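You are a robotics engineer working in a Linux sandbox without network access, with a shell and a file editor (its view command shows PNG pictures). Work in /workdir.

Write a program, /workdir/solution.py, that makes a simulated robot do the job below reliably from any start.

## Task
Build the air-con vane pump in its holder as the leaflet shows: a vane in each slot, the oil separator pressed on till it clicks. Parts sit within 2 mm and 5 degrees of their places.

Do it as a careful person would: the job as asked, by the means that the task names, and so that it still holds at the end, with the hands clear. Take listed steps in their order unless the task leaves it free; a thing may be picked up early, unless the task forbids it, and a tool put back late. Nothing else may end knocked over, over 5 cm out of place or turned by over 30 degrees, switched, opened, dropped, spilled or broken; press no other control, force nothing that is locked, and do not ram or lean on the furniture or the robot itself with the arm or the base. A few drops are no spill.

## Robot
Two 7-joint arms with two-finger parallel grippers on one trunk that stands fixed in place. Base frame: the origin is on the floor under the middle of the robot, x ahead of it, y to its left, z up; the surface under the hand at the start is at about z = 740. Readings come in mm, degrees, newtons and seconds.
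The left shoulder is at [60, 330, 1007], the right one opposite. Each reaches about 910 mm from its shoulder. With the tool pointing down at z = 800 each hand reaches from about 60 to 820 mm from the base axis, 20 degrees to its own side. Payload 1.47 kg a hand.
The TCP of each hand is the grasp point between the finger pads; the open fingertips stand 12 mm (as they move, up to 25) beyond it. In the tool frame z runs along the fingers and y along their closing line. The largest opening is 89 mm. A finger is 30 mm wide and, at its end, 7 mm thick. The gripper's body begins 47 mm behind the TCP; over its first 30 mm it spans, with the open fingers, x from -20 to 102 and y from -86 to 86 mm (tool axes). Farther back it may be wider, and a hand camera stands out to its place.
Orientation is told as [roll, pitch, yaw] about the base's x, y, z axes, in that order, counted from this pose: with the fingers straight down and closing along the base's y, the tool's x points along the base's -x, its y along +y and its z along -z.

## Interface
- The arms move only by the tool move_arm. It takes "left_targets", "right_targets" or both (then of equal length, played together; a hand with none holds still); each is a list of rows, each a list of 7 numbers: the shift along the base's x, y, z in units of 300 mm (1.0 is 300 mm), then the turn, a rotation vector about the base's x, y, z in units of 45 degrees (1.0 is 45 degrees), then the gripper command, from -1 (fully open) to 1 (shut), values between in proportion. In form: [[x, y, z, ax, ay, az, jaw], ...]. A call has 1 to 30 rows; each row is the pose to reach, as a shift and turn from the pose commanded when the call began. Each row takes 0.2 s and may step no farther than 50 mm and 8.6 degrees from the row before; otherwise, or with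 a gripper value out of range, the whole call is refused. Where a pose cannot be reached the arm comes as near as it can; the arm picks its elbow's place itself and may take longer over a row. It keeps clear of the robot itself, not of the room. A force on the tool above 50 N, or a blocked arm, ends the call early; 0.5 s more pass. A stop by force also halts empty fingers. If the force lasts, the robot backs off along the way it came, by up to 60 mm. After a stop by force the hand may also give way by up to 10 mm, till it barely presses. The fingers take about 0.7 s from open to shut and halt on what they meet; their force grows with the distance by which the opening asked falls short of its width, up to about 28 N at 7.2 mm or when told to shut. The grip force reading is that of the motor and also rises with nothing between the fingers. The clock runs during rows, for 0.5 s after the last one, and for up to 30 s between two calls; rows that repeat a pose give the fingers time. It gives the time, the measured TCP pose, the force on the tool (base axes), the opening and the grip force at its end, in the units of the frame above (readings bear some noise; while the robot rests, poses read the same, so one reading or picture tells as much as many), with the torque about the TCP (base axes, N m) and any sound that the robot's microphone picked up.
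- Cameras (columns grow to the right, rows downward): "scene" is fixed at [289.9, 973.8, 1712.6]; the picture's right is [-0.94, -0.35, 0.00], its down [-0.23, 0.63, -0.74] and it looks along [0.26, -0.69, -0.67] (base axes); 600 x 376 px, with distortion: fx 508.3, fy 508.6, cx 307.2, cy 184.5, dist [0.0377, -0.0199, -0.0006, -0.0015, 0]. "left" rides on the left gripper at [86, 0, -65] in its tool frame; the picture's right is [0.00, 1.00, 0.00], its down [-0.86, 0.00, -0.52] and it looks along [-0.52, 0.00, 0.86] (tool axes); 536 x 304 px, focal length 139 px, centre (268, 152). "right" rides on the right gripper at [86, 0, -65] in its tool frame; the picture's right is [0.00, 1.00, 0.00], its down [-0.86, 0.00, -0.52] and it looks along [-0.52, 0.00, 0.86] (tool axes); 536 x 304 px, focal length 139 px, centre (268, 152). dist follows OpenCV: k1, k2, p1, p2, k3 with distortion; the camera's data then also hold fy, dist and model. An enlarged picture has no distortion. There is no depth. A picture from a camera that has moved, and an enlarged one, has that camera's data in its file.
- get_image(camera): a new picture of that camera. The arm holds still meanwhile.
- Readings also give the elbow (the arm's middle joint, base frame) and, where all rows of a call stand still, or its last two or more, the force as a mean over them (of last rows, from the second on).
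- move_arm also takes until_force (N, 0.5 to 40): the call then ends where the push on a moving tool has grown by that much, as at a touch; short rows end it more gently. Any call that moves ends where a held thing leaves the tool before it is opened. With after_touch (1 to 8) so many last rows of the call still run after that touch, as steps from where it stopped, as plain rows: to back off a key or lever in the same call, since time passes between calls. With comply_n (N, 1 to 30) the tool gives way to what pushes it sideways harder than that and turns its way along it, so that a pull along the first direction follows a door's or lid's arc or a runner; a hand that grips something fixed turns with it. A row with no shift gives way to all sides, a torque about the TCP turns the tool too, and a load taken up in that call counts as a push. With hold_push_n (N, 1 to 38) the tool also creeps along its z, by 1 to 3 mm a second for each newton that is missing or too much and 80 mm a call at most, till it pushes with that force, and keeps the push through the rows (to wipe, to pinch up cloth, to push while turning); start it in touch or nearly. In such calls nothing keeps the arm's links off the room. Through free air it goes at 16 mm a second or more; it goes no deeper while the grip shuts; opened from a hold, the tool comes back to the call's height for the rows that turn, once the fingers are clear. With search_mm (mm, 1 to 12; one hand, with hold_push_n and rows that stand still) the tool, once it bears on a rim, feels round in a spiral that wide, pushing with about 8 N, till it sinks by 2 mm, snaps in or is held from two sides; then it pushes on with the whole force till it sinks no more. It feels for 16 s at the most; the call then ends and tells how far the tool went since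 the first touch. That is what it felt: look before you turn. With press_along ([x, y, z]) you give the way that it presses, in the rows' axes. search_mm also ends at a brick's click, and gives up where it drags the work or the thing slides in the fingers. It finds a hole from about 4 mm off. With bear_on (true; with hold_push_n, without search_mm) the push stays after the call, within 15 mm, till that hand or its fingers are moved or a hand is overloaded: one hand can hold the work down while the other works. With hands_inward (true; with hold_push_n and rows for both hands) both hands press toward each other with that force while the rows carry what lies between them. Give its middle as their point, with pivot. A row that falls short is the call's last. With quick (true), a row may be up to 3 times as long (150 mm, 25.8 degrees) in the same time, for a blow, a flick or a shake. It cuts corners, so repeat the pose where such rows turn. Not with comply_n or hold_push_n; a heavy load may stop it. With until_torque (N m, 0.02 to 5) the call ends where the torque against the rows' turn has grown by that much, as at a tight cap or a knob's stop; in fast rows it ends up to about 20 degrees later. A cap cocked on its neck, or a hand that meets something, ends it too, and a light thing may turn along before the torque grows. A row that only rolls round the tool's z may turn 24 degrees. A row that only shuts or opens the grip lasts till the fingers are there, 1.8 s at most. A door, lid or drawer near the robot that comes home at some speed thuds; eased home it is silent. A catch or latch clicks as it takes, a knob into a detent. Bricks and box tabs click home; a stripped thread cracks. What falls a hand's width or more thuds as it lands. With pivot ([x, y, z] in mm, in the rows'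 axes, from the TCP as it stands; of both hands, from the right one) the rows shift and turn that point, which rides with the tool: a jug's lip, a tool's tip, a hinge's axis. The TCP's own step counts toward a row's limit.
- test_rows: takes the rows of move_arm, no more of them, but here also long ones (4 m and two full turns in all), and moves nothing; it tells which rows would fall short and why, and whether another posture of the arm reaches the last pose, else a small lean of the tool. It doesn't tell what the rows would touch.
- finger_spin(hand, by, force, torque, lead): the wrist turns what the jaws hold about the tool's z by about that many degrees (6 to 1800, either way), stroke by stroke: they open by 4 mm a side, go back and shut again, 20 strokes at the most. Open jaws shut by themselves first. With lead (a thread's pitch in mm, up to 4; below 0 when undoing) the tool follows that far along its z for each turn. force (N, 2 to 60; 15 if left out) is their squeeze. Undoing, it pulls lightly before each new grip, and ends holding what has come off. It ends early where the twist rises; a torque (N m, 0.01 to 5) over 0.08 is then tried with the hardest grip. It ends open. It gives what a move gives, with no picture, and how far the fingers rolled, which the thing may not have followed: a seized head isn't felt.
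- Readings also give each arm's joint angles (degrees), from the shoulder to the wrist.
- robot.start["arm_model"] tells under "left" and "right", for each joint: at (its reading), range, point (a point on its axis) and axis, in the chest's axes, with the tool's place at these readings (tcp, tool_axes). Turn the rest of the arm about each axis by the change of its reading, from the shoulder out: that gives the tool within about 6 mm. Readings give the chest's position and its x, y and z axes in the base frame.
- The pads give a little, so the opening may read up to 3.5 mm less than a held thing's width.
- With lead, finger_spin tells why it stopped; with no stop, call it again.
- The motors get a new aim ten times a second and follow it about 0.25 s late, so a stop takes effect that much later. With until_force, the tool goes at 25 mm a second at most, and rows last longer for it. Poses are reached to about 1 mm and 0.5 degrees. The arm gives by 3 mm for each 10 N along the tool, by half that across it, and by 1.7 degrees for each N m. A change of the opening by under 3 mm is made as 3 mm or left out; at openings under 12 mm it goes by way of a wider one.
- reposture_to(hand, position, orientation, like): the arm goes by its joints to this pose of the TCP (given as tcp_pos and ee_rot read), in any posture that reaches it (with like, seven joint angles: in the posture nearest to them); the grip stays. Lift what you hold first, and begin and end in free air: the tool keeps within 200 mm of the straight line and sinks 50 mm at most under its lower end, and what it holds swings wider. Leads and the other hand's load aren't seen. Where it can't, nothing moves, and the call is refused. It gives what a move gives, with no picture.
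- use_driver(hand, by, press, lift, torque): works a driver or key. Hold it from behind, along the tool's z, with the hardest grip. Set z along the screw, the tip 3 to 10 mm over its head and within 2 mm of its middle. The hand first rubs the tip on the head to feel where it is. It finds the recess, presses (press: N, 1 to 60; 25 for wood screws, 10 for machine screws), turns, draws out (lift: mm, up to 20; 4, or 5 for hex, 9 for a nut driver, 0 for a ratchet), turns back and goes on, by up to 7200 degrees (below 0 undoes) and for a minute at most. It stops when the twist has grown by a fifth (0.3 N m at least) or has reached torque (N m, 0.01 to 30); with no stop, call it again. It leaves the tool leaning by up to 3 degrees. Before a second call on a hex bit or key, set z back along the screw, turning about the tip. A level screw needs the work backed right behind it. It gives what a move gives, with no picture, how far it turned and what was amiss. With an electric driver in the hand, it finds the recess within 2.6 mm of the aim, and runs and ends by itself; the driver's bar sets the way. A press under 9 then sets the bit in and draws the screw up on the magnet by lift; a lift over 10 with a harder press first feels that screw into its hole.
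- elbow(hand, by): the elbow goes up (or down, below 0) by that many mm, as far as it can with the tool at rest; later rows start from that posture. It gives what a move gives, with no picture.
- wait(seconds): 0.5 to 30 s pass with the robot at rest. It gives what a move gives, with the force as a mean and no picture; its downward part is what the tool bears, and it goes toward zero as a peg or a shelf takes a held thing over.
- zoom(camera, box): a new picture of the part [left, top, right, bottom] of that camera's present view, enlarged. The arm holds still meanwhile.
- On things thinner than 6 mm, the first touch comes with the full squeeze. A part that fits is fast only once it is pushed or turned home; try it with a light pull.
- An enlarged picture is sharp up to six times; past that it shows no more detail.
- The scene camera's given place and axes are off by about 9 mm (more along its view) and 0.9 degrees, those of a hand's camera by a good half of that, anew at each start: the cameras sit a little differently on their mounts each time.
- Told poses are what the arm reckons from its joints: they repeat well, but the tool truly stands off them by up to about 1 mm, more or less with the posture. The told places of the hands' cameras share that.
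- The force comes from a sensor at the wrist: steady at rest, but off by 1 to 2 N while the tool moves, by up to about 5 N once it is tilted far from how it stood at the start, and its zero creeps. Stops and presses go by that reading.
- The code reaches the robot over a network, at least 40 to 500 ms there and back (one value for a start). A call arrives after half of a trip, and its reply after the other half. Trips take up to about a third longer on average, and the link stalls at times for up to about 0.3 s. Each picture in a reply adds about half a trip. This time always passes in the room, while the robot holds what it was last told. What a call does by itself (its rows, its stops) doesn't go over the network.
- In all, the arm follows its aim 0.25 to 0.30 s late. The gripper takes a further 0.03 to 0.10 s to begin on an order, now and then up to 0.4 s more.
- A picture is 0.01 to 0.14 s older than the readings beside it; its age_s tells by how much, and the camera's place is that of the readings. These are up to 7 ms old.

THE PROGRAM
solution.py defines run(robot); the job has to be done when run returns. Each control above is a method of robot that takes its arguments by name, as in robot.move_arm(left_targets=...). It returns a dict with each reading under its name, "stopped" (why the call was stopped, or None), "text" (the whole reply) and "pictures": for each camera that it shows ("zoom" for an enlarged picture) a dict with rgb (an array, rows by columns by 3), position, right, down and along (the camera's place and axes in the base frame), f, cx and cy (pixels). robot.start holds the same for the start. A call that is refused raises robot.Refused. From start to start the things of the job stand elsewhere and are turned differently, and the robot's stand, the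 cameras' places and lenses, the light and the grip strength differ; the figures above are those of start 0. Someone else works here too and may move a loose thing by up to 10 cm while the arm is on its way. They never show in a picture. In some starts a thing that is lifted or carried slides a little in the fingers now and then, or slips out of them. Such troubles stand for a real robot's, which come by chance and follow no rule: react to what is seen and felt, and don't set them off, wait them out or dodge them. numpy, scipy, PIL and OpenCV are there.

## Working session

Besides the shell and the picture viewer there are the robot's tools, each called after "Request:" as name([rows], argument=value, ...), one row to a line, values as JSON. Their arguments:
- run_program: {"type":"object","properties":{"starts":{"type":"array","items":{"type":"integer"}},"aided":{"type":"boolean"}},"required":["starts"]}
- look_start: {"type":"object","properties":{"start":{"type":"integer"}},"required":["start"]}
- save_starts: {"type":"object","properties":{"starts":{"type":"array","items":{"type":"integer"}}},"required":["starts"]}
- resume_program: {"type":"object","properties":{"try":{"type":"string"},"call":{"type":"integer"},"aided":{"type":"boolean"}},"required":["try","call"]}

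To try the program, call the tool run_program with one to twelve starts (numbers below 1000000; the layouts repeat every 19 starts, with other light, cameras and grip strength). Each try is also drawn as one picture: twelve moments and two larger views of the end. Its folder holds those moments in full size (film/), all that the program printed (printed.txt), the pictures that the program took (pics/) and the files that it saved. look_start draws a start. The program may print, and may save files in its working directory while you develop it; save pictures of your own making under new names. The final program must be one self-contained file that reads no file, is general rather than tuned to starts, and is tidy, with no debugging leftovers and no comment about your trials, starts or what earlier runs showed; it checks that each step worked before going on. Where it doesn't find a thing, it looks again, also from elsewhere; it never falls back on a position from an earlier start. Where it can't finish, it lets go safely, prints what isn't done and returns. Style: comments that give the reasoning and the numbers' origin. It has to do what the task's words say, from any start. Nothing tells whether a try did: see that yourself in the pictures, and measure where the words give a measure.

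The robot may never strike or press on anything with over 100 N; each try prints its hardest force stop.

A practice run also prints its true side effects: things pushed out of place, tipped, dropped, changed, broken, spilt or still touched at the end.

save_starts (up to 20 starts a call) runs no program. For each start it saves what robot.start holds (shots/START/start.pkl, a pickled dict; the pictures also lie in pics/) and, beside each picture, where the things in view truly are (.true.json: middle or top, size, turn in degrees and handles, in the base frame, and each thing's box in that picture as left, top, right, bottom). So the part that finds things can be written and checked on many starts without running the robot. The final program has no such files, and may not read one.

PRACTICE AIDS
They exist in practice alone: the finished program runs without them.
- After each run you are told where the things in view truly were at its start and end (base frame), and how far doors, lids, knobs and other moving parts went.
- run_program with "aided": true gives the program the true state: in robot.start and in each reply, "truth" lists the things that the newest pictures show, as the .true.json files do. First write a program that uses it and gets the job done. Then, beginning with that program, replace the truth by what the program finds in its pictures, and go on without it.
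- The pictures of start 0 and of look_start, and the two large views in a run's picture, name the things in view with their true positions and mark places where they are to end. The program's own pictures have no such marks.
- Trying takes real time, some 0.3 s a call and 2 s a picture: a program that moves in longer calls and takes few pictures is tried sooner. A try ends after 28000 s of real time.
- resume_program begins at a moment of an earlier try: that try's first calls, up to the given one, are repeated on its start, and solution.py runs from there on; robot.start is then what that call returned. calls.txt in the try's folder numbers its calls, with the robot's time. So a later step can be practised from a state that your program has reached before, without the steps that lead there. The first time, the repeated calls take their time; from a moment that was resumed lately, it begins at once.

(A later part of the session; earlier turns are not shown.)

```bash
cd /workdir; for s in 39 43 45 47; do echo == $s; grep -v "calib\|^  \|Traceback\|patch.*None" runs/012_start$s/log.txt | cut -c1-200 | head -60; done
```

```text
== 39
[42s c21 v8] mount left [ 3.13  2.18 -8.23] [-0.11  0.5  -0.19] [697.69  90.64 797.86] 0.18 0.93 [-0.04 -0.01] 0.26
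[79s c43 v14] mount right [ 0.48 -5.51  7.3 ] [ 0.04 -0.33 -0.7 ] [697.64  89.58 797.99] -0.04 0.87 [-0.05 -0.  ] 0.82
[87s c49 v16] patch [815.89 -14.02 780.  ] 4701 (0.91 [819.5   -8.86 765.49] 0.00 ['rear plate'])
[92s c51 v17] patch [ 626.49 -233.5   780.  ] 522 (0.66 [ 613.76 -253.06  758.03] 0.00 ['oil separator'])
[98s c53 v18] patch [828.35 257.45 780.  ] 115 (0.07 [825.84 247.08 775.66] 87.77 ['rotor'])
[114s c60 v20] patch [735.53 360.6  780.  ] 3061 (0.92 [735.6  358.64 770.24] 0.00 ['cylinder'])
[119s c62 v21] patch [851.16 241.06 780.  ] 1427 (0.68 [844.8  243.92 799.73] 0.00 ['rotor'])
[119s c62 v21] plan dowel pin 1 left [-6.46  0.   63.72] 8.00 0
[125s c65 v22] measure dowel pin 1 [682.44 205.37 751.94] [-0.13 -0.23 -0.04] 0.83
[138s c73 v22] gripped dowel pin 1 5.60 6 [ 0.   0.6 -0.3]
[140s c74 v22] lifted 5.60 [ 0.   0.6 -0.4] [-0.1   0.01 -0.02]
[144s c77 v23] in hand [ 0.39  0.    0.02 -0.16  0.13 -0.  ] 0.47 5.60 [-0.1  0.6 -0.1]
[144s c77 v23] ends [0.9  0.68]
[150s c80 v24] pump [-0.35  0.81 -0.06  0.    0.    0.08] 0.70
[157s c84 v24] down [ 0.83 -0.38  6.67  0.1  -0.16 -0.04] [ 0.9  0.4 -1.6] [-0.11 -0.06 -0.01] short 6.67
[165s c90 v25] pump [-0.46 -0.11 -0.17  0.    0.    0.15] 0.74
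[165s c90 v25] inspect dowel pin 1 [-0.15  0.05  2.92  0.24  0.29  0.  ] 0.77
[173s c95 v25] touch [ 0.22 -0.51  6.24 -0.11  0.34  0.05]
[175s c96 v25] press 5 [-0.58 -0.51  6.04 -0.3  -0.02  0.02] [0.1 0.7 5.2] None
[177s c97 v25] press 9 [-0.18  1.09  5.64 -0.21 -0.05  0.04] [0.1 0.8 8.9] None
[179s c98 v25] press 13 [ 0.52 -0.31  4.34  0.21  0.05  0.05] [-0.1  0.9 12.3] None
[182s c99 v25] press 17 [-0.08  0.99  2.54  0.13 -0.24  0.06] [-0.2  1.1 16. ] None
[184s c100 v25] press 21 [-0.18  0.89 -0.56  0.08  0.29  0.1 ] [-1.1  1.9 20.8] None
[186s c101 v25] press 25 [ 0.02  0.69 -0.56 -0.03 -0.1   0.1 ] [-0.3  1.4 24.4] None
[188s c102 v25] pressed [ 6.24  6.04  5.64  4.34  2.54 -0.56 -0.56] 0
[193s c106 v26] pump [ 0.07 -0.14 -0.13  0.    0.    0.04] 0.78
[193s c106 v26] inspect dowel pin 1 [-0.81  0.32 -0.36  0.32  1.92  0.  ] 0.76
[193s c106 v26] plan dowel pin 2 left [ 0.    0.   61.87] 0.00 0
[198s c109 v27] measure dowel pin 2 [627.37 205.47 751.94] [-0.08 -0.25 -0.04] 0.76
[210s c117 v27] gripped dowel pin 2 5.60 6 [-0.2  0.4 -0.1]
[212s c118 v27] lifted 5.60 [ 0.   0.4 -0.4] [-0.06  0.01  0.  ]
[216s c119 v27]    # move_arm heard: thud
[216s c119 v27] TROUBLE the dowel pin 2 has slipped out of the fingers
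[217s c120 v27]    # move_arm stopped in row 1 (left hand): the held thing left the tool; the commanded pose is now the measured one
[217s c120 v27] search the left arm didn't get there: stopped in row 1 (left hand): the held thing left the tool; the commanded pose is now the measured one
[229s c126 v29] patch [573.    93.22 780.  ] 60 (0.24 [554.04 107.58 754.91] 89.39 ['dowel pin 2'])
[249s c136 v32] patch [555.7  126.95 780.  ] 116 (0.53 [555.64 110.55 743.31] 87.68 ['dowel pin 2'])
[254s c139 v33] measure dowel pin 2 [528.75 119.04 742.54] [75.2  58.4  58.86] 0.50
[254s c139 v33] TROUBLE no hand can take the dowel pin 2 as it lies
[261s c142 v34] measure dowel pin 2 [528.83 118.5  741.49] [73.04 59.77 61.46] 0.40
[261s c142 v34] TROUBLE the dowel pin 2 isn't where it was
[268s c147 v36] patch [552.85 113.83 780.  ] 145 (0.51 [555.33 112.2  742.98] 90.91 ['dowel pin 2'])
[273s c150 v37] measure dowel pin 2 [581.44 107.84 743.29] [ 64.67 -79.38 -76.67] 0.44
[273s c150 v37] TROUBLE no hand can take the dowel pin 2 as it lies
[273s c150 v37] end; cpu 48.95 elbow min y -352.00
== 43
[42s c23 v8] mount left [-0.4  -0.6  -4.36] [0.26 0.17 0.73] [647.11 -10.15 797.92] -1.45 0.91 [-0.04 -0.  ] -1.50
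[80s c45 v14] mount right [ 0.56 -1.31  2.23] [-0.17  0.22  0.49] [647.51  -9.96 798.05] -0.13 0.88 [-0.02  0.02] 0.68
[86s c50 v16] patch [ 562.8  -307.68  780.  ] 1179 (0.63 [ 545.85 -340.2   753.32] 0.00 ['rear plate'])
[92s c52 v17] patch [484.29 116.71 780.  ] 939 (0.80 [509.72  84.81 787.95] 0.00 ['rotor'])
[97s c54 v18] patch [ 555.64 -209.81  780.  ] 658 (0.88 [ 551.82 -209.49  770.19] 0.00 ['oil separator'])
[112s c61 v20] patch [781.97 235.9  780.  ] 3358 (0.80 [779.05 234.66 771.14] 0.00 ['cylinder'])
[112s c61 v20] plan dowel pin 1 left [-1.89  0.51 63.72] 8.00 0
[118s c64 v21] measure dowel pin 1 [632.48 107.19 752.09] [ 0.03 -0.22 -0.13] 0.73
[128s c71 v21] gripped dowel pin 1 6.10 6 [-0.4 -2.4 -0.5]
[130s c72 v21] lifted 6.10 [ 0.2  0.  -0.3] [-0.01  0.03 -0.03]
[134s c75 v22] in hand [ 0.18 -0.13  0.02  0.18  0.02  0.  ] 0.27 6.10 [ 0.1  0.  -0.5]
[134s c75 v22] ends [0.17 0.37]
[143s c80 v23] side [ 0.48 -0.72  0.36  0.    0.   -0.08]
[143s c80 v23] slid [ 0.88 -0.13  0.06  0.19  0.09  0.  ] 0.41
[148s c83 v24] pump [-0.13  3.16  0.04  0.    0.   -0.54] 0.68
[152s c86 v24] down [ 0.46 -0.5   8.86  0.08 -0.04  0.24] [-0.1  0.4  0.2] [-0.06  0.01 -0.03] short 8.86
[153s c87 v24] TROUBLE the dowel pin 1 doesn't go in
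[157s c90 v25] in hand [ 0.04  0.01  0.   -0.08 -0.01 -0.  ] 0.26 5.80 [-0.4  0.2 -0.5]
[157s c90 v25] ends [0.08 0.47]
[166s c95 v26] side [ 0.7  -3.48  0.21  0.    0.    0.12]
[166s c95 v26] slid [-2.83 -0.03 -2.36  0.05 -3.05 -0.  ] 0.31
[171s c98 v27] pump [ 0.17  0.27  0.04  0.    0.   -0.42] 0.70
[176s c102 v27] down [ 0.2  -0.6  10.43 -0.41 -0.39 -0.27] [-0.2  0.3 -0.4] [-0.07  0.   -0.03] short 10.43
[182s c107 v27] down [ 0.18  0.27 10.63 -0.03 -0.5  -0.19] [ 0.  -0.2  0.1] [-0.02 -0.06 -0.02] short 10.63
[188s c112 v27] down [ 0.11  0.54 10.73 -0.31 -0.21 -0.17] [ 0.4  0.  -0.6] [-0.04  0.02 -0.03] short 10.73
[194s c117 v27] down [ 0.51 -1.04  7.73  0.13 -0.24 -0.29] [ 0.7 -1.   0.3] [-0.09 -0.03 -0.01] short 7.73
[201s c123 v28] pump [0.14 1.22 0.09 0.   0.   0.54] 0.85
[201s c123 v28] inspect dowel pin 1 [-0.13  0.26  1.43  0.48  0.38  0.  ] 0.81
[208s c128 v28] touch [ 0.38  0.18  5.64 -0.08  0.05  0.07]
[210s c129 v28] press 5 [-0.52 -0.12  5.04  0.18  0.12 -0.47] [-0.4  0.   5.3] None
[212s c130 v28] press 9 [-0.22 -0.12  5.14 -0.    0.   -0.  ] [-0.2 -0.2  9.3] None
[215s c131 v28] press 13 [-0.72 -0.52  4.14 -0.1  -0.17  0.  ] [-0.4 -0.2 12.8] None
[217s c132 v28] press 17 [ 0.18  0.58  2.74  0.08 -0.05  0.03] [ 0.2  0.1 16.5] None
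[219s c133 v28] press 21 [ 0.28 -0.72  0.54 -0.07 -0.31  0.03] [ 0.6 -0.7 19.3] None
[221s c134 v28] press 25 [-0.32 -0.92 -1.06 -0.25  0.14  0.02] [-1.3  0.2 24.8] None
[223s c135 v28] press 29 [-0.32 -1.02 -1.16 -0.05 -0.09  0.  ] [-1.   0.  28.6] None
[225s c136 v28] pressed [ 5.64  5.04  5.14  4.14  2.74  0.54 -1.06 -1.16] 0
[229s c140 v29] pump [ 0.03 -0.29  0.04  0.    0.    0.15] 0.86
[229s c140 v29] inspect dowel pin 1 [ 0.11 -0.67  0.27 -1.1  -0.48 -0.  ] 0.38
[229s c140 v29] TROUBLE the dowel pin 1 isn't in its place
[264s c159 v35] patch [612.14 -49.26 780.  ] 115 (0.20 [616.43 -54.02 754.92] 89.31 ['dowel pin 1'])
[307s c180 v41] patch [511.07 -12.84 780.  ] 316 (0.00 [523.88 -13.69 755.01] 90.26 ['dowel pin 1'])
[310s c182 v42] patch [ 510.73 -192.05  780.  ] 186 (0.00 [ 527.49 -212.53  743.3 ] 91.43 ['dowel pin 1'])
[312s c184 v43] patch [ 511.01 -102.33  780.  ] 30 (0.00 [ 527.37 -117.1   743.11] 88.91 ['dowel pin 1'])
[325s c191 v45] patch [577.54 276.69 780.  ] 60 (0.00 [583.71 264.8  743.15] 91.95 ['dowel pin 1'])
[327s c193 v46] patch [744.97 115.68 780.  ] 56 (0.23 [753.96 108.24 755.17] 89.22 ['dowel pin 1'])
[329s c195 v47] patch [652.01 275.16 780.  ] 42 (0.00 [657.39 263.17 743.11] 88.30 ['dowel pin 1'])
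[349s c205 v50] TROUBLE the dowel pin 1 isn't to be seen
[376s c223 v56] patch [612.13 -48.95 780.  ] 127 (0.19 [616.15 -52.17 755.26] 91.49 ['dowel pin 1'])
[378s c225 v57] patch [ 529.37 -161.08  780.  ] 40 (0.00 [ 520.96 -206.66  755.29] 87.05 ['dowel pin 1'])
[422s c246 v63] patch [511.23 -12.02 780.  ] 318 (0.00 [529.63 -24.53 743.25] 89.91 ['dowel pin 1'])
[424s c248 v64] patch [ 510.94 -171.59  780.  ] 256 (0.00 [ 523.5  -191.89  755.36] 90.35 ['dowel pin 1'])
[438s c255 v66] patch [744.95 115.9  780.  ] 53 (0.24 [753.67 108.84 755.09] 90.02 ['dowel pin 1'])
[457s c265 v69] TROUBLE the dowel pin 1 isn't to be seen
[457s c265 v69] end; cpu 31.20 elbow min y -390.10
== 45
[37s c23 v8] mount left [ 2.49 -4.39 -8.21] [-0.19  0.18 -0.5 ] [596.99 -59.88 797.89] 0.19 0.90 [-0.04  0.04] 0.78
[71s c44 v14] mount right [ 8.5  -1.29 -6.02] [0.29 0.27 0.16] [597.16 -59.49 797.88] -0.03 0.85 [-0.04  0.01] 0.71
[76s c49 v16] patch [ 593.84 -380.41  780.  ] 3399 (0.81 [ 588.15 -395.61  752.73] 0.00 ['rear plate'])
[81s c51 v17] patch [ 605.96 -169.4   780.  ] 1731 (0.63 [ 613.63 -178.1   799.58] 0.00 ['rotor'])
[85s c53 v18] patch [ 713.24 -216.68  780.  ] 1000 (0.82 [ 715.59 -215.05  770.12] 0.00 ['oil separator'])
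[97s c59 v20] patch [543.91 183.54 780.  ] 2194 (0.88 [546.31 186.78 770.14] 0.00 ['cylinder'])
[97s c59 v20] plan dowel pin 1 right [ 0.    0.   61.87] 0.00 0
[108s c64 v21] measure dowel pin 1 [581.86  55.39 751.91] [-0.21  0.05 -0.03] 0.69
[115s c69 v21] gripped dowel pin 1 6.00 6 [0.2 0.1 0.7]
[116s c70 v21] lifted 6.00 [-0.1  0.4 -0.3] [-0.05 -0.01  0.  ]
[120s c73 v22] in hand [-0.07  0.02 -0.02  0.3   0.1   0.  ] 0.52 6.00 [-0.5 -0.2 -0.1]
[120s c73 v22] ends [0.9  0.72]
[124s c76 v23] pump [-0.36  0.01  0.08  0.    0.   -0.08] 0.81
[128s c80 v23] down [ 0.12 -0.12  5.99  0.03 -0.13 -0.07] [ 0.3  0.5 -0.5] [-0.05 -0.06  0.  ] short 5.99
[135s c86 v24] pump [-0.09 -0.16  0.05  0.    0.   -0.24] 0.79
[135s c86 v24] inspect dowel pin 1 [-0.26  0.15  6.24  0.45  0.5  -0.  ] 0.37
[135s c86 v24] TROUBLE the dowel pin 1 isn't in its place
[147s c95 v27] patch [629.53  -5.21 780.  ] 31 (0.40 [632.35  -1.83 754.98] 89.94 ['dowel pin 1'])
[159s c102 v29] patch [ 627.64 -117.52  780.  ] 37 (0.25 [ 631.48 -123.42  755.43] 91.75 ['dowel pin 1'])
[200s c126 v36] patch [461.22   5.09 780.  ] 62 (0.00 [478.06  17.16 742.58] 88.35 ['dowel pin 1'])
[202s c128 v37] patch [ 460.73 -208.64  780.  ] 39 (0.00 [ 477.38 -243.03  742.83] 90.41 ['dowel pin 1'])
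[204s c130 v38] patch [461.17 -29.33 780.  ] 33 (0.00 [478.01 -23.83 742.36] 91.97 ['dowel pin 1'])
[206s c132 v39] patch [460.92 -53.85 780.  ] 32 (0.00 [479.8  -49.15 742.52] 89.66 ['dowel pin 1'])
[231s c146 v42] TROUBLE the dowel pin 1 isn't to be seen
[240s c156 v45] patch [629.91  -5.18 780.  ] 38 (0.28 [632.52  -0.54 755.22] 89.26 ['dowel pin 1'])
[251s c162 v47] patch [ 627.62 -117.63  780.  ] 36 (0.22 [ 631.78 -122.91  755.31] 92.16 ['dowel pin 1'])
[295s c188 v54] patch [460.76 -62.79 780.  ] 32 (0.00 [479.5  -69.51 742.74] 90.17 ['dowel pin 1'])
[297s c190 v55] patch [461.07  -7.77 780.  ] 30 (0.00 [478.15   6.36 743.  ] 89.06 ['dowel pin 1'])
[321s c203 v58] TROUBLE the dowel pin 1 isn't to be seen
[330s c213 v61] patch [629.52  -5.08 780.  ] 30 (0.55 [632.56  -4.49 754.36] 91.86 ['dowel pin 1'])
[335s c217 v62] measure dowel pin 1 [638.87 -40.35 755.06] [   6.64 -126.02 -122.44] 0.12
[335s c217 v62] TROUBLE the dowel pin 1 isn't where it was
[335s c217 v62] end; cpu 26.51 elbow min y -432.00
== 47
[39s c24 v8] mount left [2.49 1.05 2.14] [-0.51 -0.4  -0.58] [695.74 139.46 798.03] 0.33 0.83 [-0.03 -0.02] 0.60
[67s c46 v14] mount right [ 3.55  4.91 -3.71] [ 0.36 -0.    0.03] [696.92 140.94 796.98] 0.04 0.96 [-0.01 -0.02] 0.92
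[72s c51 v16] patch [ 729.84 -182.95  780.  ] 3289 (0.94 [ 727.2  -198.86  751.72] 0.00 ['rear plate'])
[77s c53 v17] patch [555.62  15.97 780.  ] 646 (0.87 [537.31  22.38 757.14] 0.00 ['oil separator'])
[82s c55 v18] patch [689.51 331.55 780.  ] 135 (0.30 [677.47 343.06 775.74] 89.98 ['rotor'])
[94s c61 v20] patch [686.04 359.88 780.  ] 2916 (0.86 [688.06 359.72 769.12] 0.00 ['cylinder'])
[98s c63 v21] patch [838.2  354.33 780.  ] 2361 (0.71 [823.3  345.62 798.82] 0.00 ['rotor'])
[98s c63 v21] plan dowel pin 1 left [ 2.54 -0.   63.72] 8.00 0
[102s c66 v22] measure dowel pin 1 [680.37 253.45 751.04] [-0.48 -0.    0.04] 0.77
[112s c74 v22] gripped dowel pin 1 5.70 6 [ 0.3 -0.4  0.1]
[113s c75 v22] lifted 5.70 [ 0.3 -0.4  0.1] [0.05 0.04 0.01]
[117s c78 v23] in hand [ 0.28 -0.01  0.04 -0.03 -0.07  0.  ] 0.43 5.70 [ 0.2 -0.3  0. ]
[117s c78 v23] ends [0.85 0.88]
[121s c81 v24] pump [-2.02 -2.02  0.03  0.    0.    0.03] 0.59
[125s c85 v24] down [ 0.6  -0.35  5.87  0.1  -0.27 -0.21] [ 1.2 -0.3 -1.2] [ 0.02 -0.07  0.01] short 5.87
[132s c91 v25] pump [-1.03 -0.27  0.13  0.    0.    0.16] 0.61
[132s c91 v25] inspect dowel pin 1 [-0.1   0.01  1.29 -0.09  0.24 -0.  ] 0.82
[138s c96 v25] touch [ 1.08 -0.31  5.29 -0.1   0.03  0.39]
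[139s c97 v25] press 5 [-0.52  0.09  5.09  0.31  0.02 -0.16] [ 0.  -0.5  5.1] None
[141s c98 v25] press 9 [-0.72 -0.21  4.89  0.23 -0.27 -0.16] [-0.3 -0.4  8.8] None
[143s c99 v25] press 13 [ 0.28 -0.51  3.69 -0.17  0.15  0.17] [-0.1 -0.6 12.2] None
[145s c100 v25] press 17 [-0.22 -0.01  0.69 -0.22 -0.05  0.17] [ 0.1 -0.5 14.9] None
[147s c101 v25] press 21 [-0.72  0.09 -0.71  0.08  0.29  0.1 ] [-1.2 -0.3 21.3] None
[149s c102 v25] press 25 [-0.02  0.59 -0.71  0.07 -0.12  0.11] [-0.3  0.6 24.9] None
[151s c103 v25] pressed [ 5.29  5.09  4.89  3.69  0.69 -0.71 -0.71] 0
[154s c107 v26] pump [0.06 0.18 0.13 0.   0.   0.12] 0.67
[154s c107 v26] inspect dowel pin 1 [-0.32  0.17 -0.29  0.43  0.66  0.  ] 0.70
[154s c107 v26] plan dowel pin 2 left [ 0.    0.   61.87] 0.00 0
[158s c110 v27] measure dowel pin 2 [625.26 253.81 751.08] [-0.43 -0.45  0.05] 0.85
[167s c118 v27] gripped dowel pin 2 5.70 6 [ 0.1 -0.5  0.3]
[169s c119 v27]    # move_arm stopped in row 4 (left hand): the held thing left the tool; the commanded pose is now the measured one
[169s c119 v27] lifted 0.00 [ 0.2 -0.5 -0.1] [0.07 0.02 0.  ]
[171s c120 v27] TROUBLE the dowel pin 2 has slipped out of the fingers
[240s c158 v37] patch [556.36 302.14 780.  ] 382 (0.00 [575.93 311.38 742.02] 93.26 ['dowel pin 2'])
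[242s c160 v38] patch [557.17 189.68 780.  ] 136 (0.00 [576.22 206.1  741.98] 89.92 ['dowel pin 2'])
[244s c162 v39] patch [558.89  -7.94 780.  ] 110 (0.00 [578.4  -37.15 742.04] 90.66 ['dowel pin 2'])
[246s c164 v40] patch [558.11  74.71 780.  ] 101 (0.00 [577.98  56.34 741.55] 88.86 ['dowel pin 2'])
[247s c166 v41] patch [557.69 122.21 780.  ] 79 (0.00 [577.31 125.58 741.77] 90.61 ['dowel pin 2'])
[249s c168 v42] patch [557.44 149.47 780.  ] 33 (0.00 [576.8  159.01 741.67] 89.10 ['dowel pin 2'])
[251s c170 v43] patch [558.34  40.97 780.  ] 31 (0.00 [578.1   23.36 741.91] 88.42 ['dowel pin 2'])
[266s c179 v46] patch [ 685.69 -148.7   780.  ] 44 (0.00 [ 716.04 -132.32  741.81] 86.78 ['dowel pin 2'])
[276s c183 v47] TROUBLE the dowel pin 2 isn't to be seen
[342s c219 v57] patch [557.14 202.86 780.  ] 404 (0.00 [576.   193.63 742.01] 91.20 ['dowel pin 2'])
[344s c221 v58] patch [556.2  336.44 780.  ] 209 (0.00 [575.99 350.55 741.49] 91.33 ['dowel pin 2'])
[346s c223 v59] patch [559.01  -9.64 780.  ] 124 (0.00 [577.25 -43.27 741.82] 91.72 ['dowel pin 2'])
[347s c225 v60] patch [558.1  85.1 780. ] 65 (0.00 [578.01  71.16 741.66] 89.83 ['dowel pin 2'])
[371s c236 v63] TROUBLE the dowel pin 2 isn't to be seen
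[437s c272 v73] patch [556.43 293.16 780.  ] 422 (0.00 [576.15 304.37 741.87] 91.37 ['dowel pin 2'])
[439s c274 v74] patch [557.39 157.28 780.  ] 126 (0.00 [576.59 172.43 741.9 ] 89.54 ['dowel pin 2'])
[440s c276 v75] patch [558.88  -7.3  780.  ] 106 (0.00 [578.29 -23.56 742.1 ] 88.40 ['dowel pin 2'])
[442s c278 v76] patch [557.88 103.13 780.  ] 95 (0.00 [577.29  96.39 741.72] 90.95 ['dowel pin 2'])
[444s c280 v77] patch [558.12  62.21 780.  ] 41 (0.00 [576.9   40.48 742.05] 89.20 ['dowel pin 2'])
[460s c289 v80] patch [ 719.3  -148.19  780.  ] 51 (0.00 [ 718.08 -137.15  753.71] 89.72 ['dowel pin 2'])
[470s c294 v81] TROUBLE the dowel pin 2 isn't to be seen
[470s c294 v81] end; cpu 37.09 elbow min y -358.10
```

```bash
cd /workdir; for s in 40 42; do echo == $s; grep -v "calib\|^  \|Traceback\|patch\|press \|lifted" runs/012_start$s/log.txt | cut -c1-170 | sed 's/  */ /g'; done
```

```text
== 40
[48s c24 v8] mount left [ 2.38 1.67 -13.71] [0.14 0.07 0.12] [597.01 90.18 797.79] -0.02 0.88 [0.03 0.01] 0.71
[88s c48 v14] mount right [-2.15 -0.23 0.71] [0.12 0.88 0.37] [597.01 91.27 798. ] -0.13 0.89 [ 0.01 -0. ] 0.38
[111s c59 v19] plan dowel pin 1 left [ 0. 0. 61.87] 0.00 0
[123s c63 v20] measure dowel pin 1 [581.81 205.33 751.97] [-0.08 0.2 -0.12] 0.84
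[134s c71 v20] gripped dowel pin 1 5.90 6 [0.3 0. 0.4]
[140s c75 v21] in hand [-0.6 -0.04 -0.06 -0.26 0. 0. ] 0.67 5.90 [ 0.5 -0.2 0. ]
[140s c75 v21] ends [0.87 0.94]
[145s c78 v22] pump [ 0.1 -0.97 -0.02 0. 0. 0.32] 0.81
[150s c82 v22] down [-0.03 -0.46 6.2 0.41 -0.29 0.02] [ 0.8 -0.3 0.6] [-0.02 0.05 -0.01] short 6.20
[158s c88 v23] pump [-0.12 0.17 -0.04 0. 0. 0.04] 0.86
[158s c88 v23] inspect dowel pin 1 [-0.03 -0.3 4.79 -0.68 0.06 0. ] 0.81
[165s c93 v23] touch [ 0.48 0.05 6.46 -0.04 0.14 0.1 ]
[184s c102 v23] pressed [ 6.46 6.16 6.06 5.56 4.76 3.56 2.66 -0.54 -0.54] 0
[188s c106 v24] pump [ 0.15 -0. 0.02 0. 0. 0.04] 0.87
[188s c106 v24] inspect dowel pin 1 [ 0.27 0.5 -0.4 0.85 -1.04 0. ] 0.81
[188s c106 v24] plan dowel pin 2 left [ 0. 0. 61.87] 0.00 0
[193s c109 v25] measure dowel pin 2 [526.86 205.08 751.95] [-0.04 0.13 -0.12] 0.85
[204s c117 v25] gripped dowel pin 2 5.90 6 [ 0.5 -0.1 -0.3]
[211s c121 v26] in hand [-0.54 0.21 -0.06 -0.48 0.06 0. ] 0.57 5.90 [ 0.6 0.1 -0.1]
[211s c121 v26] ends [0.84 0.94]
[215s c124 v27] pump [-0.05 0.28 0.06 0. 0. -0.25] 0.77
[220s c128 v27] down [ 0.35 -0.01 6.47 -0.2 0.03 0.22] [ 0.4 -0.2 -0.3] [0.07 0.07 0. ] short 6.47
[228s c134 v28] pump [-0.38 -0.38 0.06 0. 0. -0.02] 0.79
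[228s c134 v28] inspect dowel pin 2 [ 0.03 -0.02 7.2 0.09 0.02 0. ] 0.74
[236s c139 v28] touch [ 0.13 0.35 6.43 -0.07 0.35 0.4 ]
[255s c148 v28] pressed [ 6.43 6.23 6.13 5.83 4.73 3.83 2.33 -0.77 -0.77] 0
[259s c152 v29] pump [-0.03 -0.07 -0.03 0. 0. -0.04] 0.76
[259s c152 v29] inspect dowel pin 2 [-0.07 0. 0.01 -0.26 -0.11 0. ] 0.78
[263s c155 v30] measure cylinder [472.83 127.87 751.55] [-14.24 -8.69 115.45] 0.91
[263s c155 v30] plan cylinder left [32.49 10.97 38.13] 0.00 0
[269s c158 v31] measure cylinder [472.65 127.92 751.49] [-13.43 -8.37 115.64] 0.84
[279s c163 v31] gripped cylinder 23.60 23.56 [-0.1 0.2 0.7]
[286s c167 v32] in hand [-0.01 0.23 0.4 -0.18 -0.29 0.17] 0.64 23.60 [ 0.5 -0.1 -4.1]
[286s c167 v32] free [-0.18 0.03 1.01 -0.09 -0.13 0.17] 0.78
[286s c167 v32] slid
[289s c169 v33] pump [ 0.31 0.07 -0.03 0. 0. -0.35] 0.74
[298s c174 v33] down [0.33 0.09 0.1 0.07 0.22 0.11] [-0.5 0.3 0.9] [-0.16 0.06 -0.01] short 0.10
[305s c179 v34] pump [-0.35 0.53 0.05 0. 0. -0.35] 0.79
[305s c179 v34] inspect cylinder [-0.11 -0.14 0.18 -0.21 0. -0.38] 0.81
[310s c182 v35] measure rotor [746.96 177.06 752.67] [ 0. -0. 15.44] 0.66
[310s c182 v35] plan rotor left [ -4.33 2.5 105.01] 8.00 0
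[316s c185 v36] measure rotor [746.96 177.03 752.27] [ 0. 0. 15.46] 0.74
[329s c193 v36] gripped rotor 13.70 14 [-0.2 -0.5 0.3]
[335s c197 v37] in hand [ 0.38 -0.02 0. 0.05 0.15 -0.29] 0.76 13.70 [ 0.4 -0.2 -4.9]
[335s c197 v37] free [ 0.6 -0.02 -0.05 0.02 0.32 -0.13] 0.76
[340s c200 v38] pump [ 0.04 -0.38 -0.04 0. 0. -0.17] 0.83
[348s c204 v38] down [ 0.34 -0.48 -0. 0.24 -0.2 -0.36] [-1.7 0.7 0.9] [ 0.01 0.09 -0.01] short -0.00
[355s c209 v39] pump [ 0.04 -0.12 0.08 0. 0. 0.12] 0.80
[355s c209 v39] inspect rotor [-0. 0.01 0.03 0.09 0.03 -0.54] 0.60
[355s c209 v39] plan vane 1 left [-6. 0. 48.75] 0.00 24
[365s c212 v40] measure vane 1 [547.31 -9.82 752.06] [-0.67 -0.04 89.65] 0.90
[376s c220 v40] gripped vane 1 4.00 4 [ 0.1 0.1 -0.1]
[384s c224 v41] in hand [ 0.35 -0.19 0.04 -0.54 -0.03 0. ] 0.54 4.00 [ 0.1 0. -0.1]
[384s c224 v41] ends [0. 0.89]
[394s c228 v42] side [ 1.02 1.51 -0.32 0. 0. -0.16]
[394s c228 v42] slid [ 0.3 -0.49 -0.68 -0.02 -0.69 0. ] 0.63
[398s c231 v43] pump [-0.2 -0.01 -0.11 0. 0. -0.02] 0.69
[398s c231 v43] rotor [ 0.06 -0.04 0. -0. 0. 0.11] 0.39
[404s c235 v43] down [-0.1 0.2 23.85 -0.02 -0.37 -0.16] [ 0.5 0.4 -0.1] [-0.01 0.05 -0.01] short -0.15
[405s c236 v43] inward 0.23
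[406s c237 v43] inward -1.73
[412s c242 v44] pump [ 0.02 0.1 -0.05 0. 0. -0.05] 0.70
[412s c242 v44] rotor [-0.03 0.03 0. -0. -0. 0.13] 0.67
[412s c242 v44] inspect vane 1 [ 0.13 -0.13 2.79 0.06 -0.01 -0. ] 0.80
[412s c242 v44] plan vane 2 left [ 6. 0. 48.75] 0.00 14
[422s c245 v45] measure vane 2 [546.36 -47.92 752.04] [ 0.88 0.56 89.85] 0.67
[433s c252 v45] gripped vane 2 4.00 4 [ 0.2 -0.2 0. ]
[440s c256 v46] in hand [ 0.29 -0.06 0.03 0.08 -0.04 -0. ] 0.54 4.00 [ 0.3 -0.3 0. ]
[440s c256 v46] ends [0. 0.98]
[452s c260 v47] side [ 0.24 1.99 0.4 0. 0. -0.05]
[452s c260 v47] slid [ 0.12 -0.06 -0.53 0.09 -0.4 -0. ] 0.60
[456s c263 v48] pump [ 0.03 0.17 0.09 0. 0. -0.05] 0.73
[456s c263 v48] rotor [-0.03 -0.01 0. -0. -0. 0.09] 0.68
[460s c265 v48] down [ 0.52 0.45 16.22 -0.04 0.2 -0.19] [0. 0. 0.] [ 0.01 0. -0.01] short 0.22
[461s c266 v48] inward -0.20
[462s c267 v48] inward -2.34
[468s c272 v49] pump [-0.14 0.08 -0.04 0. 0. -0.18] 0.66
[468s c272 v49] rotor [-0.09 -0.09 0. -0. -0. -0.03] 0.61
[468s c272 v49] inspect vane 2 [-0.16 -0.14 -0.2 -0.01 -0.03 -0. ] 0.91
[468s c272 v49] plan vane 3 left [ 6. 0. 48.75] 0.00 14
[478s c275 v50] measure vane 3 [546.45 -85.93 752.02] [ 0.95 0.46 89.41] 0.73
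[489s c283 v50] gripped vane 3 4.00 4 [ 0.2 -0.1 0. ]
[496s c287 v51] in hand [-0.93 -0.05 -0.07 0.1 0.03 -0. ] 0.56 4.00 [ 0.1 -0.4 -0.2]
[496s c287 v51] ends [1. 0.98]
[496s c287 v51] TROUBLE the vane 3 can't be put in as it is held
[496s c287 v51] TROUBLE the vane 3 can't be put in as it is held
[496s c287 v51] TROUBLE the vane 3 can't be put in as it is held
[496s c287 v51] TROUBLE the vane 3 can't be put in as it is held
[496s c287 v51] end; cpu 46.69 elbow min y -380.10
== 42
[36s c23 v8] mount left [-4.74 4.23 2.82] [-0.32 -0.28 0.4 ] [697.11 90.42 798.03] 0.09 0.88 [-0.03 -0.04] 0.25
[62s c43 v14] mount right [ 9.65 1.05 -8.01] [-0.06 0.07 -0.14] [697.72 90.19 797.88] -0.07 0.88 [-0.04 -0.06] 0.77
[91s c60 v20] plan dowel pin 1 left [-6.46 0. 63.72] 8.00 0
[96s c63 v21] measure dowel pin 1 [681.51 205.33 751.87] [-0.01 -0.02 -0.07] 0.78
[105s c71 v21] gripped dowel pin 1 5.60 6 [ 0.2 -0.2 0. ]
[111s c75 v22] in hand [ 0.31 0.21 0.03 -0.19 0.02 -0. ] 0.49 5.60 [ 0.1 0.2 -0.5]
[111s c75 v22] ends [0.82 0.73]
[114s c78 v23] pump [-0.83 0.5 0.03 0. 0. 0.03] 0.77
[119s c82 v23] down [0.93 0.08 6.98 0.22 0.02 0.1 ] [ 1.1 -1. -0.2] [-0.09 -0.07 0.03] short 6.98
[126s c88 v24] pump [-0.47 -0.01 -0. 0. 0. 0.32] 0.79
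[126s c88 v24] inspect dowel pin 1 [0.09 0.29 2.92 0.05 0.03 0. ] 0.66
[130s c92 v24] touch [ 0.54 -0.09 6.45 0.02 -0.31 0.03]
[147s c101 v24] pressed [ 6.45 5.85 5.55 4.85 3.85 2.95 1.65 -1.15 -1.15] 0
[150s c105 v25] pump [ 0.16 0.25 -0.03 0. 0. 0.11] 0.80
[150s c105 v25] inspect dowel pin 1 [-0.94 0.43 -0.51 0.61 2.25 -0. ] 0.68
[150s c105 v25] plan dowel pin 2 left [ 0. 0. 61.87] 0.00 0
[154s c108 v26] measure dowel pin 2 [626.75 205.74 751.86] [-0.08 -0.21 -0.07] 0.80
[163s c116 v26] gripped dowel pin 2 6.10 6 [ 0.2 0. -0.1]
[168s c120 v27] in hand [ 0.38 0.19 0.02 0.02 0.1 -0. ] 0.56 6.10 [ 0.1 0.3 -0.5]
[168s c120 v27] ends [0.92 0.96]
[172s c123 v28] pump [ 0.13 0.07 0.01 0. 0. -0.08] 0.61
[176s c127 v28] down [ 0.92 -0.72 7.41 -0.08 -0.19 0.11] [ 1.9 -0.6 -0.9] [-0.09 -0.13 0.01] short 7.41
[183s c133 v29] pump [-0.11 0.07 0.04 0. 0. -0.17] 0.65
[183s c133 v29] inspect dowel pin 2 [-0.2 -0.04 6. 0.05 0.34 0. ] 0.79
[189s c138 v29] touch [ 0.48 -0.39 6.55 -0.35 0.2 -0.2 ]
[205s c147 v29] pressed [ 6.55 6.15 5.95 5.15 4.25 3.35 -0.15 -0.85 -0.85] 0
[209s c151 v30] pump [ 0.05 -0.11 -0.03 0. 0. -0.01] 0.67
[209s c151 v30] inspect dowel pin 2 [-0.34 -0.13 -0.08 -0.1 0.65 -0. ] 0.78
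[212s c154 v31] measure cylinder [559.89 34.23 749.07] [-13.24 -5.1 132.72] 0.87
[212s c154 v31] plan cylinder left [ -0. -35.28 38.17] 0.00 0
[217s c157 v32] measure cylinder [559.88 34.47 748.91] [-12.99 -5.02 132.43] 0.77
[225s c163 v32] gripped cylinder 21.60 21.45 [ 0.2 0.5 -0.5]
[231s c167 v33] in hand [-0.72 -0.13 0.05 0.43 -0.02 -0.11] 0.67 21.60 [ 0.2 0. -4.5]
[231s c167 v33] free [-0.88 -0.1 0.13 0.4 -0.13 -0.01] 0.66
[233s c169 v34] pump [-0.11 -0.47 0.02 0. 0. 0.17] 0.67
[240s c173 v34] down [ 0.47 -0.03 0.33 0.03 -0.18 0.02] [-2.8 0.7 1.5] [ 0.19 -0.02 0.01] short 0.33
[246s c178 v35] pump [ 0.54 -0.04 -0.02 0. 0. -0.59] 0.77
[246s c178 v35] inspect cylinder [ 0.1 0.05 0.16 0.09 -0.25 -0.3 ] 0.83
[250s c181 v36] measure rotor [563.88 267.39 740.58] [ 0. -0. 2.96] 0.70
[250s c181 v36] plan rotor left [ -9. 0. 103.16] 0.00 0
[256s c182 v36] TROUBLE the left arm didn't get there: it fell short
[258s c185 v37] measure rotor [563.91 267.41 740.38] [-0. -0. 2.91] 0.67
[258s c185 v37] plan rotor left [ -9. 0. 103.16] 0.00 0
[265s c188 v38] measure rotor [563.72 267.62 740.17] [-0. -0. 3.01] 0.75
[275s c196 v38] gripped rotor 14.10 14 [0.2 0.2 0.2]
[281s c200 v39] in hand [ 0.13 0.09 -0.12 -0.1 0.44 -0.13] 0.66 14.10 [ 0.1 0.2 -5.4]
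[281s c200 v39] free [ 0.75 0.15 -0.41 -0.12 0.81 0.43] 0.67
[285s c203 v40] pump [ 0.32 0.3 -0.04 0. 0. 0.14] 0.71
[291s c207 v40] down [-0.25 0.31 0.03 -0.07 -0.22 -0.12] [-1.9 1.2 -0.2] [-0.05 0.08 0.03] short 0.03
[296s c212 v41] pump [ 0.01 0.13 0.06 0. 0. -0.06] 0.74
[296s c212 v41] inspect rotor [-0.02 0.06 0.56 0.05 0.1 -0.28] 0.68
[296s c212 v41] plan vane 1 left [-2.56 0. 50.6 ] 8.00 24
[304s c215 v42] measure vane 1 [647.52 -9.19 751.95] [-0.39 -0.47 89.58] 0.93
[313s c223 v42] gripped vane 1 4.00 4 [ 0. 0.4 -0.4]
[320s c227 v43] in hand [-0.4 -0.08 -0.04 0.31 0.08 0. ] 0.51 4.00 [ 0.1 0.5 -0.4]
[320s c227 v43] ends [0. 0.88]
[328s c231 v44] side [ 1.25 -0.03 -0.44 0. 0. -0.08]
[328s c231 v44] slid [-0.13 -0.06 -1.09 0.31 0.69 0.01] 0.57
[331s c234 v45] pump [-0.09 -0.14 -0.02 0. 0. 0.1 ] 0.76
[331s c234 v45] rotor [ 0.05 -0.05 0. -0. 0. 0.22] 0.62
[336s c238 v45] down [ 0.15 0.34 21.48 0.09 -0.04 -0.03] [-0.1 0.3 -0.2] [-0.07 -0.01 0.01] short -0.52
[337s c239 v45] inward -0.41
[337s c240 v45] inward -1.74
[343s c245 v46] pump [-0.1 -0.02 0.02 0. 0. -0.12] 0.72
[343s c245 v46] rotor [ 0.01 0.07 0. -0. 0. 0.14] 0.66
[343s c245 v46] inspect vane 1 [-0.06 0.14 1.66 0.09 -0.03 -0. ] 0.84
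[343s c245 v46] plan vane 2 left [ 6. 0. 48.75] 0.00 14
[353s c248 v47] measure vane 2 [647.45 -47.46 751.95] [-0.26 -0.37 89.3 ] 0.90
[362s c256 v47] gripped vane 2 4.00 4 [0.5 0.3 0. ]
[368s c260 v48] in hand [-0.51 -0.08 -0.03 0.29 0.07 -0. ] 0.60 4.00 [-0.2 0.1 -0.2]
[368s c260 v48] ends [1. 0.84]
[371s c263 v49] pump [ 0.88 0.22 -0.03 0. 0. -0.01] 0.63
[371s c263 v49] rotor [-0.1 0.02 0. 0. -0. -0.51] 0.47
[375s c267 v49] down [ 0.6 -0.71 34.53 0.17 0.49 0.27] [ 0.3 0.1 -0.2] [-0.01 0.04 0.02] short 20.53
[376s c268 v49] TROUBLE the vane 2 doesn't go in
[380s c271 v50] in hand [-0.05 0.26 0.02 -0.23 -0.01 -0. ] 0.62 4.00 [-0.1 0.2 -0.3]
[380s c271 v50] ends [0.99 0.85]
[390s c275 v51] side [ 0.2 -0.22 0.23 0. 0. -0.12]
[390s c275 v51] slid [-0.01 0.29 -0.55 -0.34 -0.47 0. ] 0.69
[394s c278 v52] pump [-0.12 0.04 -0.03 0. 0. 0.07] 0.62
[394s c278 v52] rotor [-0.12 -0.03 0. 0. 0. 0.02] 0.52
[399s c282 v52] down [ 0.04 0.35 15.66 0.27 0.34 0.16] [ 0. 0.1 -0.1] [-0.02 0.01 0.02] short -0.34
[400s c283 v52] inward 0.18
[400s c284 v52] inward -1.92
[406s c289 v53] pump [ 0.04 -0.32 0.07 0. 0. -0.1 ] 0.64
[406s c289 v53] rotor [-0.18 0.01 0. -0. -0. 0.09] 0.56
[406s c289 v53] inspect vane 2 [-0.08 0.04 -0.07 -0.03 -0.04 0. ] 0.69
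[406s c289 v53] plan vane 3 left [ 9.44 0. 50.6 ] 8.00 14
[413s c292 v54] measure vane 3 [647.29 -85.21 751.94] [-0.25 -0.45 89.73] 0.86
[422s c300 v54] gripped vane 3 4.00 4 [ 0.1 0.5 -0.2]
[428s c304 v55] in hand [-0.7 0.06 -0.07 -0.09 0.05 -0. ] 0.65 4.00 [-0.1 0.5 -0.5]
[428s c304 v55] ends [1. 0.89]
[431s c307 v56] pump [-0.26 0.2 0.04 0. 0. -0.07] 0.70
[431s c307 v56] rotor [-0.01 -0.03 0. 0. 0. 0.08] 0.61
[436s c311 v56] down [-0.06 0.18 13.79 -0.13 0.43 0.19] [ 0.1 0.4 -0.3] [-0.06 0.03 0.03] short -0.21
[437s c312 v56] inward -1.74
[442s c317 v57] pump [0.01 0.01 0.05 0. 0. 0.15] 0.68
[442s c317 v57] rotor [-0.03 -0.02 0. 0. 0. 0.2 ] 0.56
[442s c317 v57] inspect vane 3 [ 0.07 -0.01 0.01 0. 0. 0. ] 0.63
[442s c317 v57] plan vane 4 right [-5.32 0. 51.93] 16.00 26
[454s c321 v58] measure vane 4 [ 647.89 -124.04 751.96] [-1.04 -0.64 89.84] 0.76
[464s c329 v58] gripped vane 4 4.00 4 [-0.2 -0.3 -1.3]
[471s c333 v59] in hand [-0.04 0.18 0.01 -0.81 -0.18 -0. ] 0.65 4.00 [-0.3 0.2 -0.7]
[471s c333 v59] ends [0.99 0.92]
[474s c336 v60] pump [ 0.45 -0.59 0.09 0. 0. -0.47] 0.65
[474s c336 v60] rotor [ 0.05 0.05 0. -0. 0. -0.6 ] 0.57
[478s c340 v60] down [ 0.37 0.32 25.86 0.1 0.03 -0.37] [-0.1 -0.2 -0.4] [-0.02 -0.02 0.03] short -0.14
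[479s c341 v60] inward -1.36
[484s c346 v61] pump [ 0.06 -0. 0. 0. 0. -0.05] 0.64
[484s c346 v61] rotor [-0.03 0.1 0. -0. 0. 0.24] 0.51
[484s c346 v61] inspect vane 4 [-0.13 0.07 0.08 0.09 0.02 -0. ] 0.68
[484s c346 v61] plan vane 5 right [-8.62 0. 52.94] 32.00 22
[497s c350 v62] measure vane 5 [ 647.15 -162.32 751.87] [ 1.1 0.16 90. ] 0.81
[503s c355 v62] gripped vane 5 4.00 4 [ 0. -0.2 -0.8]
[509s c359 v63] in hand [-0.55 -0.13 -0.03 0.02 -0. 0. ] 0.83 4.00 [-0.1 -0.2 -1.1]
[509s c359 v63] ends [1. 0.99]
[513s c362 v64] pump [ 0.04 -0.06 -0.13 0. 0. 0.09] 0.59
[513s c362 v64] rotor [ 0. -0.02 0. -0. 0. -0.15] 0.31
[517s c366 v64] down [ 0.04 0.06 21.75 0.16 0.47 0.01] [ 0. -0.3 -1.1] [ 0.1 -0.01 0.02] short -0.25
[518s c367 v64] inward -0.19
[519s c368 v64] inward -3.32
[524s c373 v65] pump [-0.28 0.03 -0.04 0. 0. 0.15] 0.57
[524s c373 v65] rotor [-0.03 -0.15 0. 0. 0. 0.09] 0.45
[524s c373 v65] inspect vane 5 [-0.02 -0.14 1.14 -0. -0.05 -0. ] 0.90
[529s c376 v66] measure rear plate [730.58 -76.7 752.1 ] [ 0. 0. 23.97] 0.94
[529s c376 v66] plan rear plate right [ 0.42 0.11 42.41] 24.00 0
[536s c379 v67] measure rear plate [730.64 -77.01 752.28] [ 0. -0. 24.2] 0.89
[546s c387 v67] gripped rear plate 30.70 32 [-0.7 -0.4 0.4]
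[552s c391 v68] in hand [ 0.6 -0.05 0.12 -0.11 -0.11 0.34] 0.86 30.70 [ 0.5 -0.3 -3.7]
[552s c391 v68] free [ 0.52 -0.05 0.21 -0.14 -0.22 0.34] 0.86
[553s c393 v69] pump [-0.17 0.13 0.03 0. 0. -0.33] 0.59
[553s c393 v69] rotor [-0.15 0.1 0. 0. 0. 0.27] 0.56
[560s c398 v69] down [ 0.15 0.4 5.53 0.05 -0.39 -0.21] [ 0.1 -0.3 -3.2] [0. 0. 0.04] short 5.53
[561s c399 v69] TROUBLE the rear plate doesn't go in
[564s c402 v70] in hand [-0.34 0.04 -0.04 -0.08 -0.2 -0.68] 0.66 30.70 [ 0.6 0. -3.6]
[564s c402 v70] free [-0.69 -0.01 -0.46 0.02 -2.35 -0.46] 0.89
[564s c402 v70] slid
[566s c404 v71] pump [ 0.33 -0.03 -0.03 0. 0. -0.01] 0.66
[566s c404 v71] rotor [ 0.01 -0.07 0. 0. 0. -0.15] 0.60
[573s c409 v71] down [-0.13 -0.01 14.71 -0.06 0.05 0.11] [ 0.4 -0.1 -3.3] [0. 0.01 0.04] short 14.71
[578s c414 v71] down [-0.79 0.17 14.81 -0.06 0.05 0.21] [-0.3 -0.6 -3. ] [-0.03 0.06 0.05] short 14.81
[584s c419 v71] down [ 0.43 0.3 -0.19 0.02 -0.24 0.21] [-0.9 -1.1 3. ] [-0.02 -0.04 0.03] short -0.19
[590s c424 v72] pump [-0.68 -0.12 -0. 0. 0. -0.1 ] 0.67
[590s c424 v72] rotor [-0. 0. 0. 0. 0. 0.] 0.44
[590s c424 v72] inspect rear plate [ 0.04 -0.08 0.26 -0.01 0.13 0.23] 0.85
[594s c427 v73] measure oil separator [ 645.89 -212.18 740.19] [-0. -0. -0.09] 0.91
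[594s c427 v73] plan oil separator right [-0.59 -2.22 32.11] 24.00 0
[611s c430 v74] measure oil separator [ 645.54 -212.05 740.25] [-0. -0. -0.1] 0.79
[621s c438 v74] gripped oil separator 39.70 40 [ 0.1 -0.6 -1.1]
[627s c442 v75] in hand [ 0.48 -0. -0.19 -0.28 -0.2 -0. ] 0.78 39.70 [ 0.3 -0.5 -1.9]
[627s c442 v75] free [ 0.61 0.01 -0.37 -0.33 -0.3 0. ] 0.78
[630s c445 v76] pump [ 0.16 -0.16 0.08 0. 0. -0.18] 0.68
[634s c448 v76] down [ 0.1 0.27 1.45 0.18 -0.08 0.01] [-1.7 -1.6 4.6] [-0.03 0.11 0.06] short 1.45
[646s c455 v77] pump [-0.54 0.66 -0.1 0. 0. 0.38] 0.72
[646s c455 v77] inspect oil separator [ 0.12 -0.05 1.91 0.05 0.07 0. ] 0.82
[653s c460 v77] touch [ 0.75 -0.33 0.87 0.08 -0.29 -0.1 ]
[662s c465 v77] # move_arm heard: snap
[664s c466 v77] pressed [ 0.87 0.77 0.57 0.37 -0.23 -0.93] 1
[667s c470 v78] pump [ 0.13 0.2 -0.03 0. 0. 0.05] 0.72
[667s c470 v78] inspect oil separator [ 0.03 -0.19 0.92 0.04 0.04 0. ] 0.81
[672s c471 v78] end; cpu 76.89 elbow min y -383.90
```

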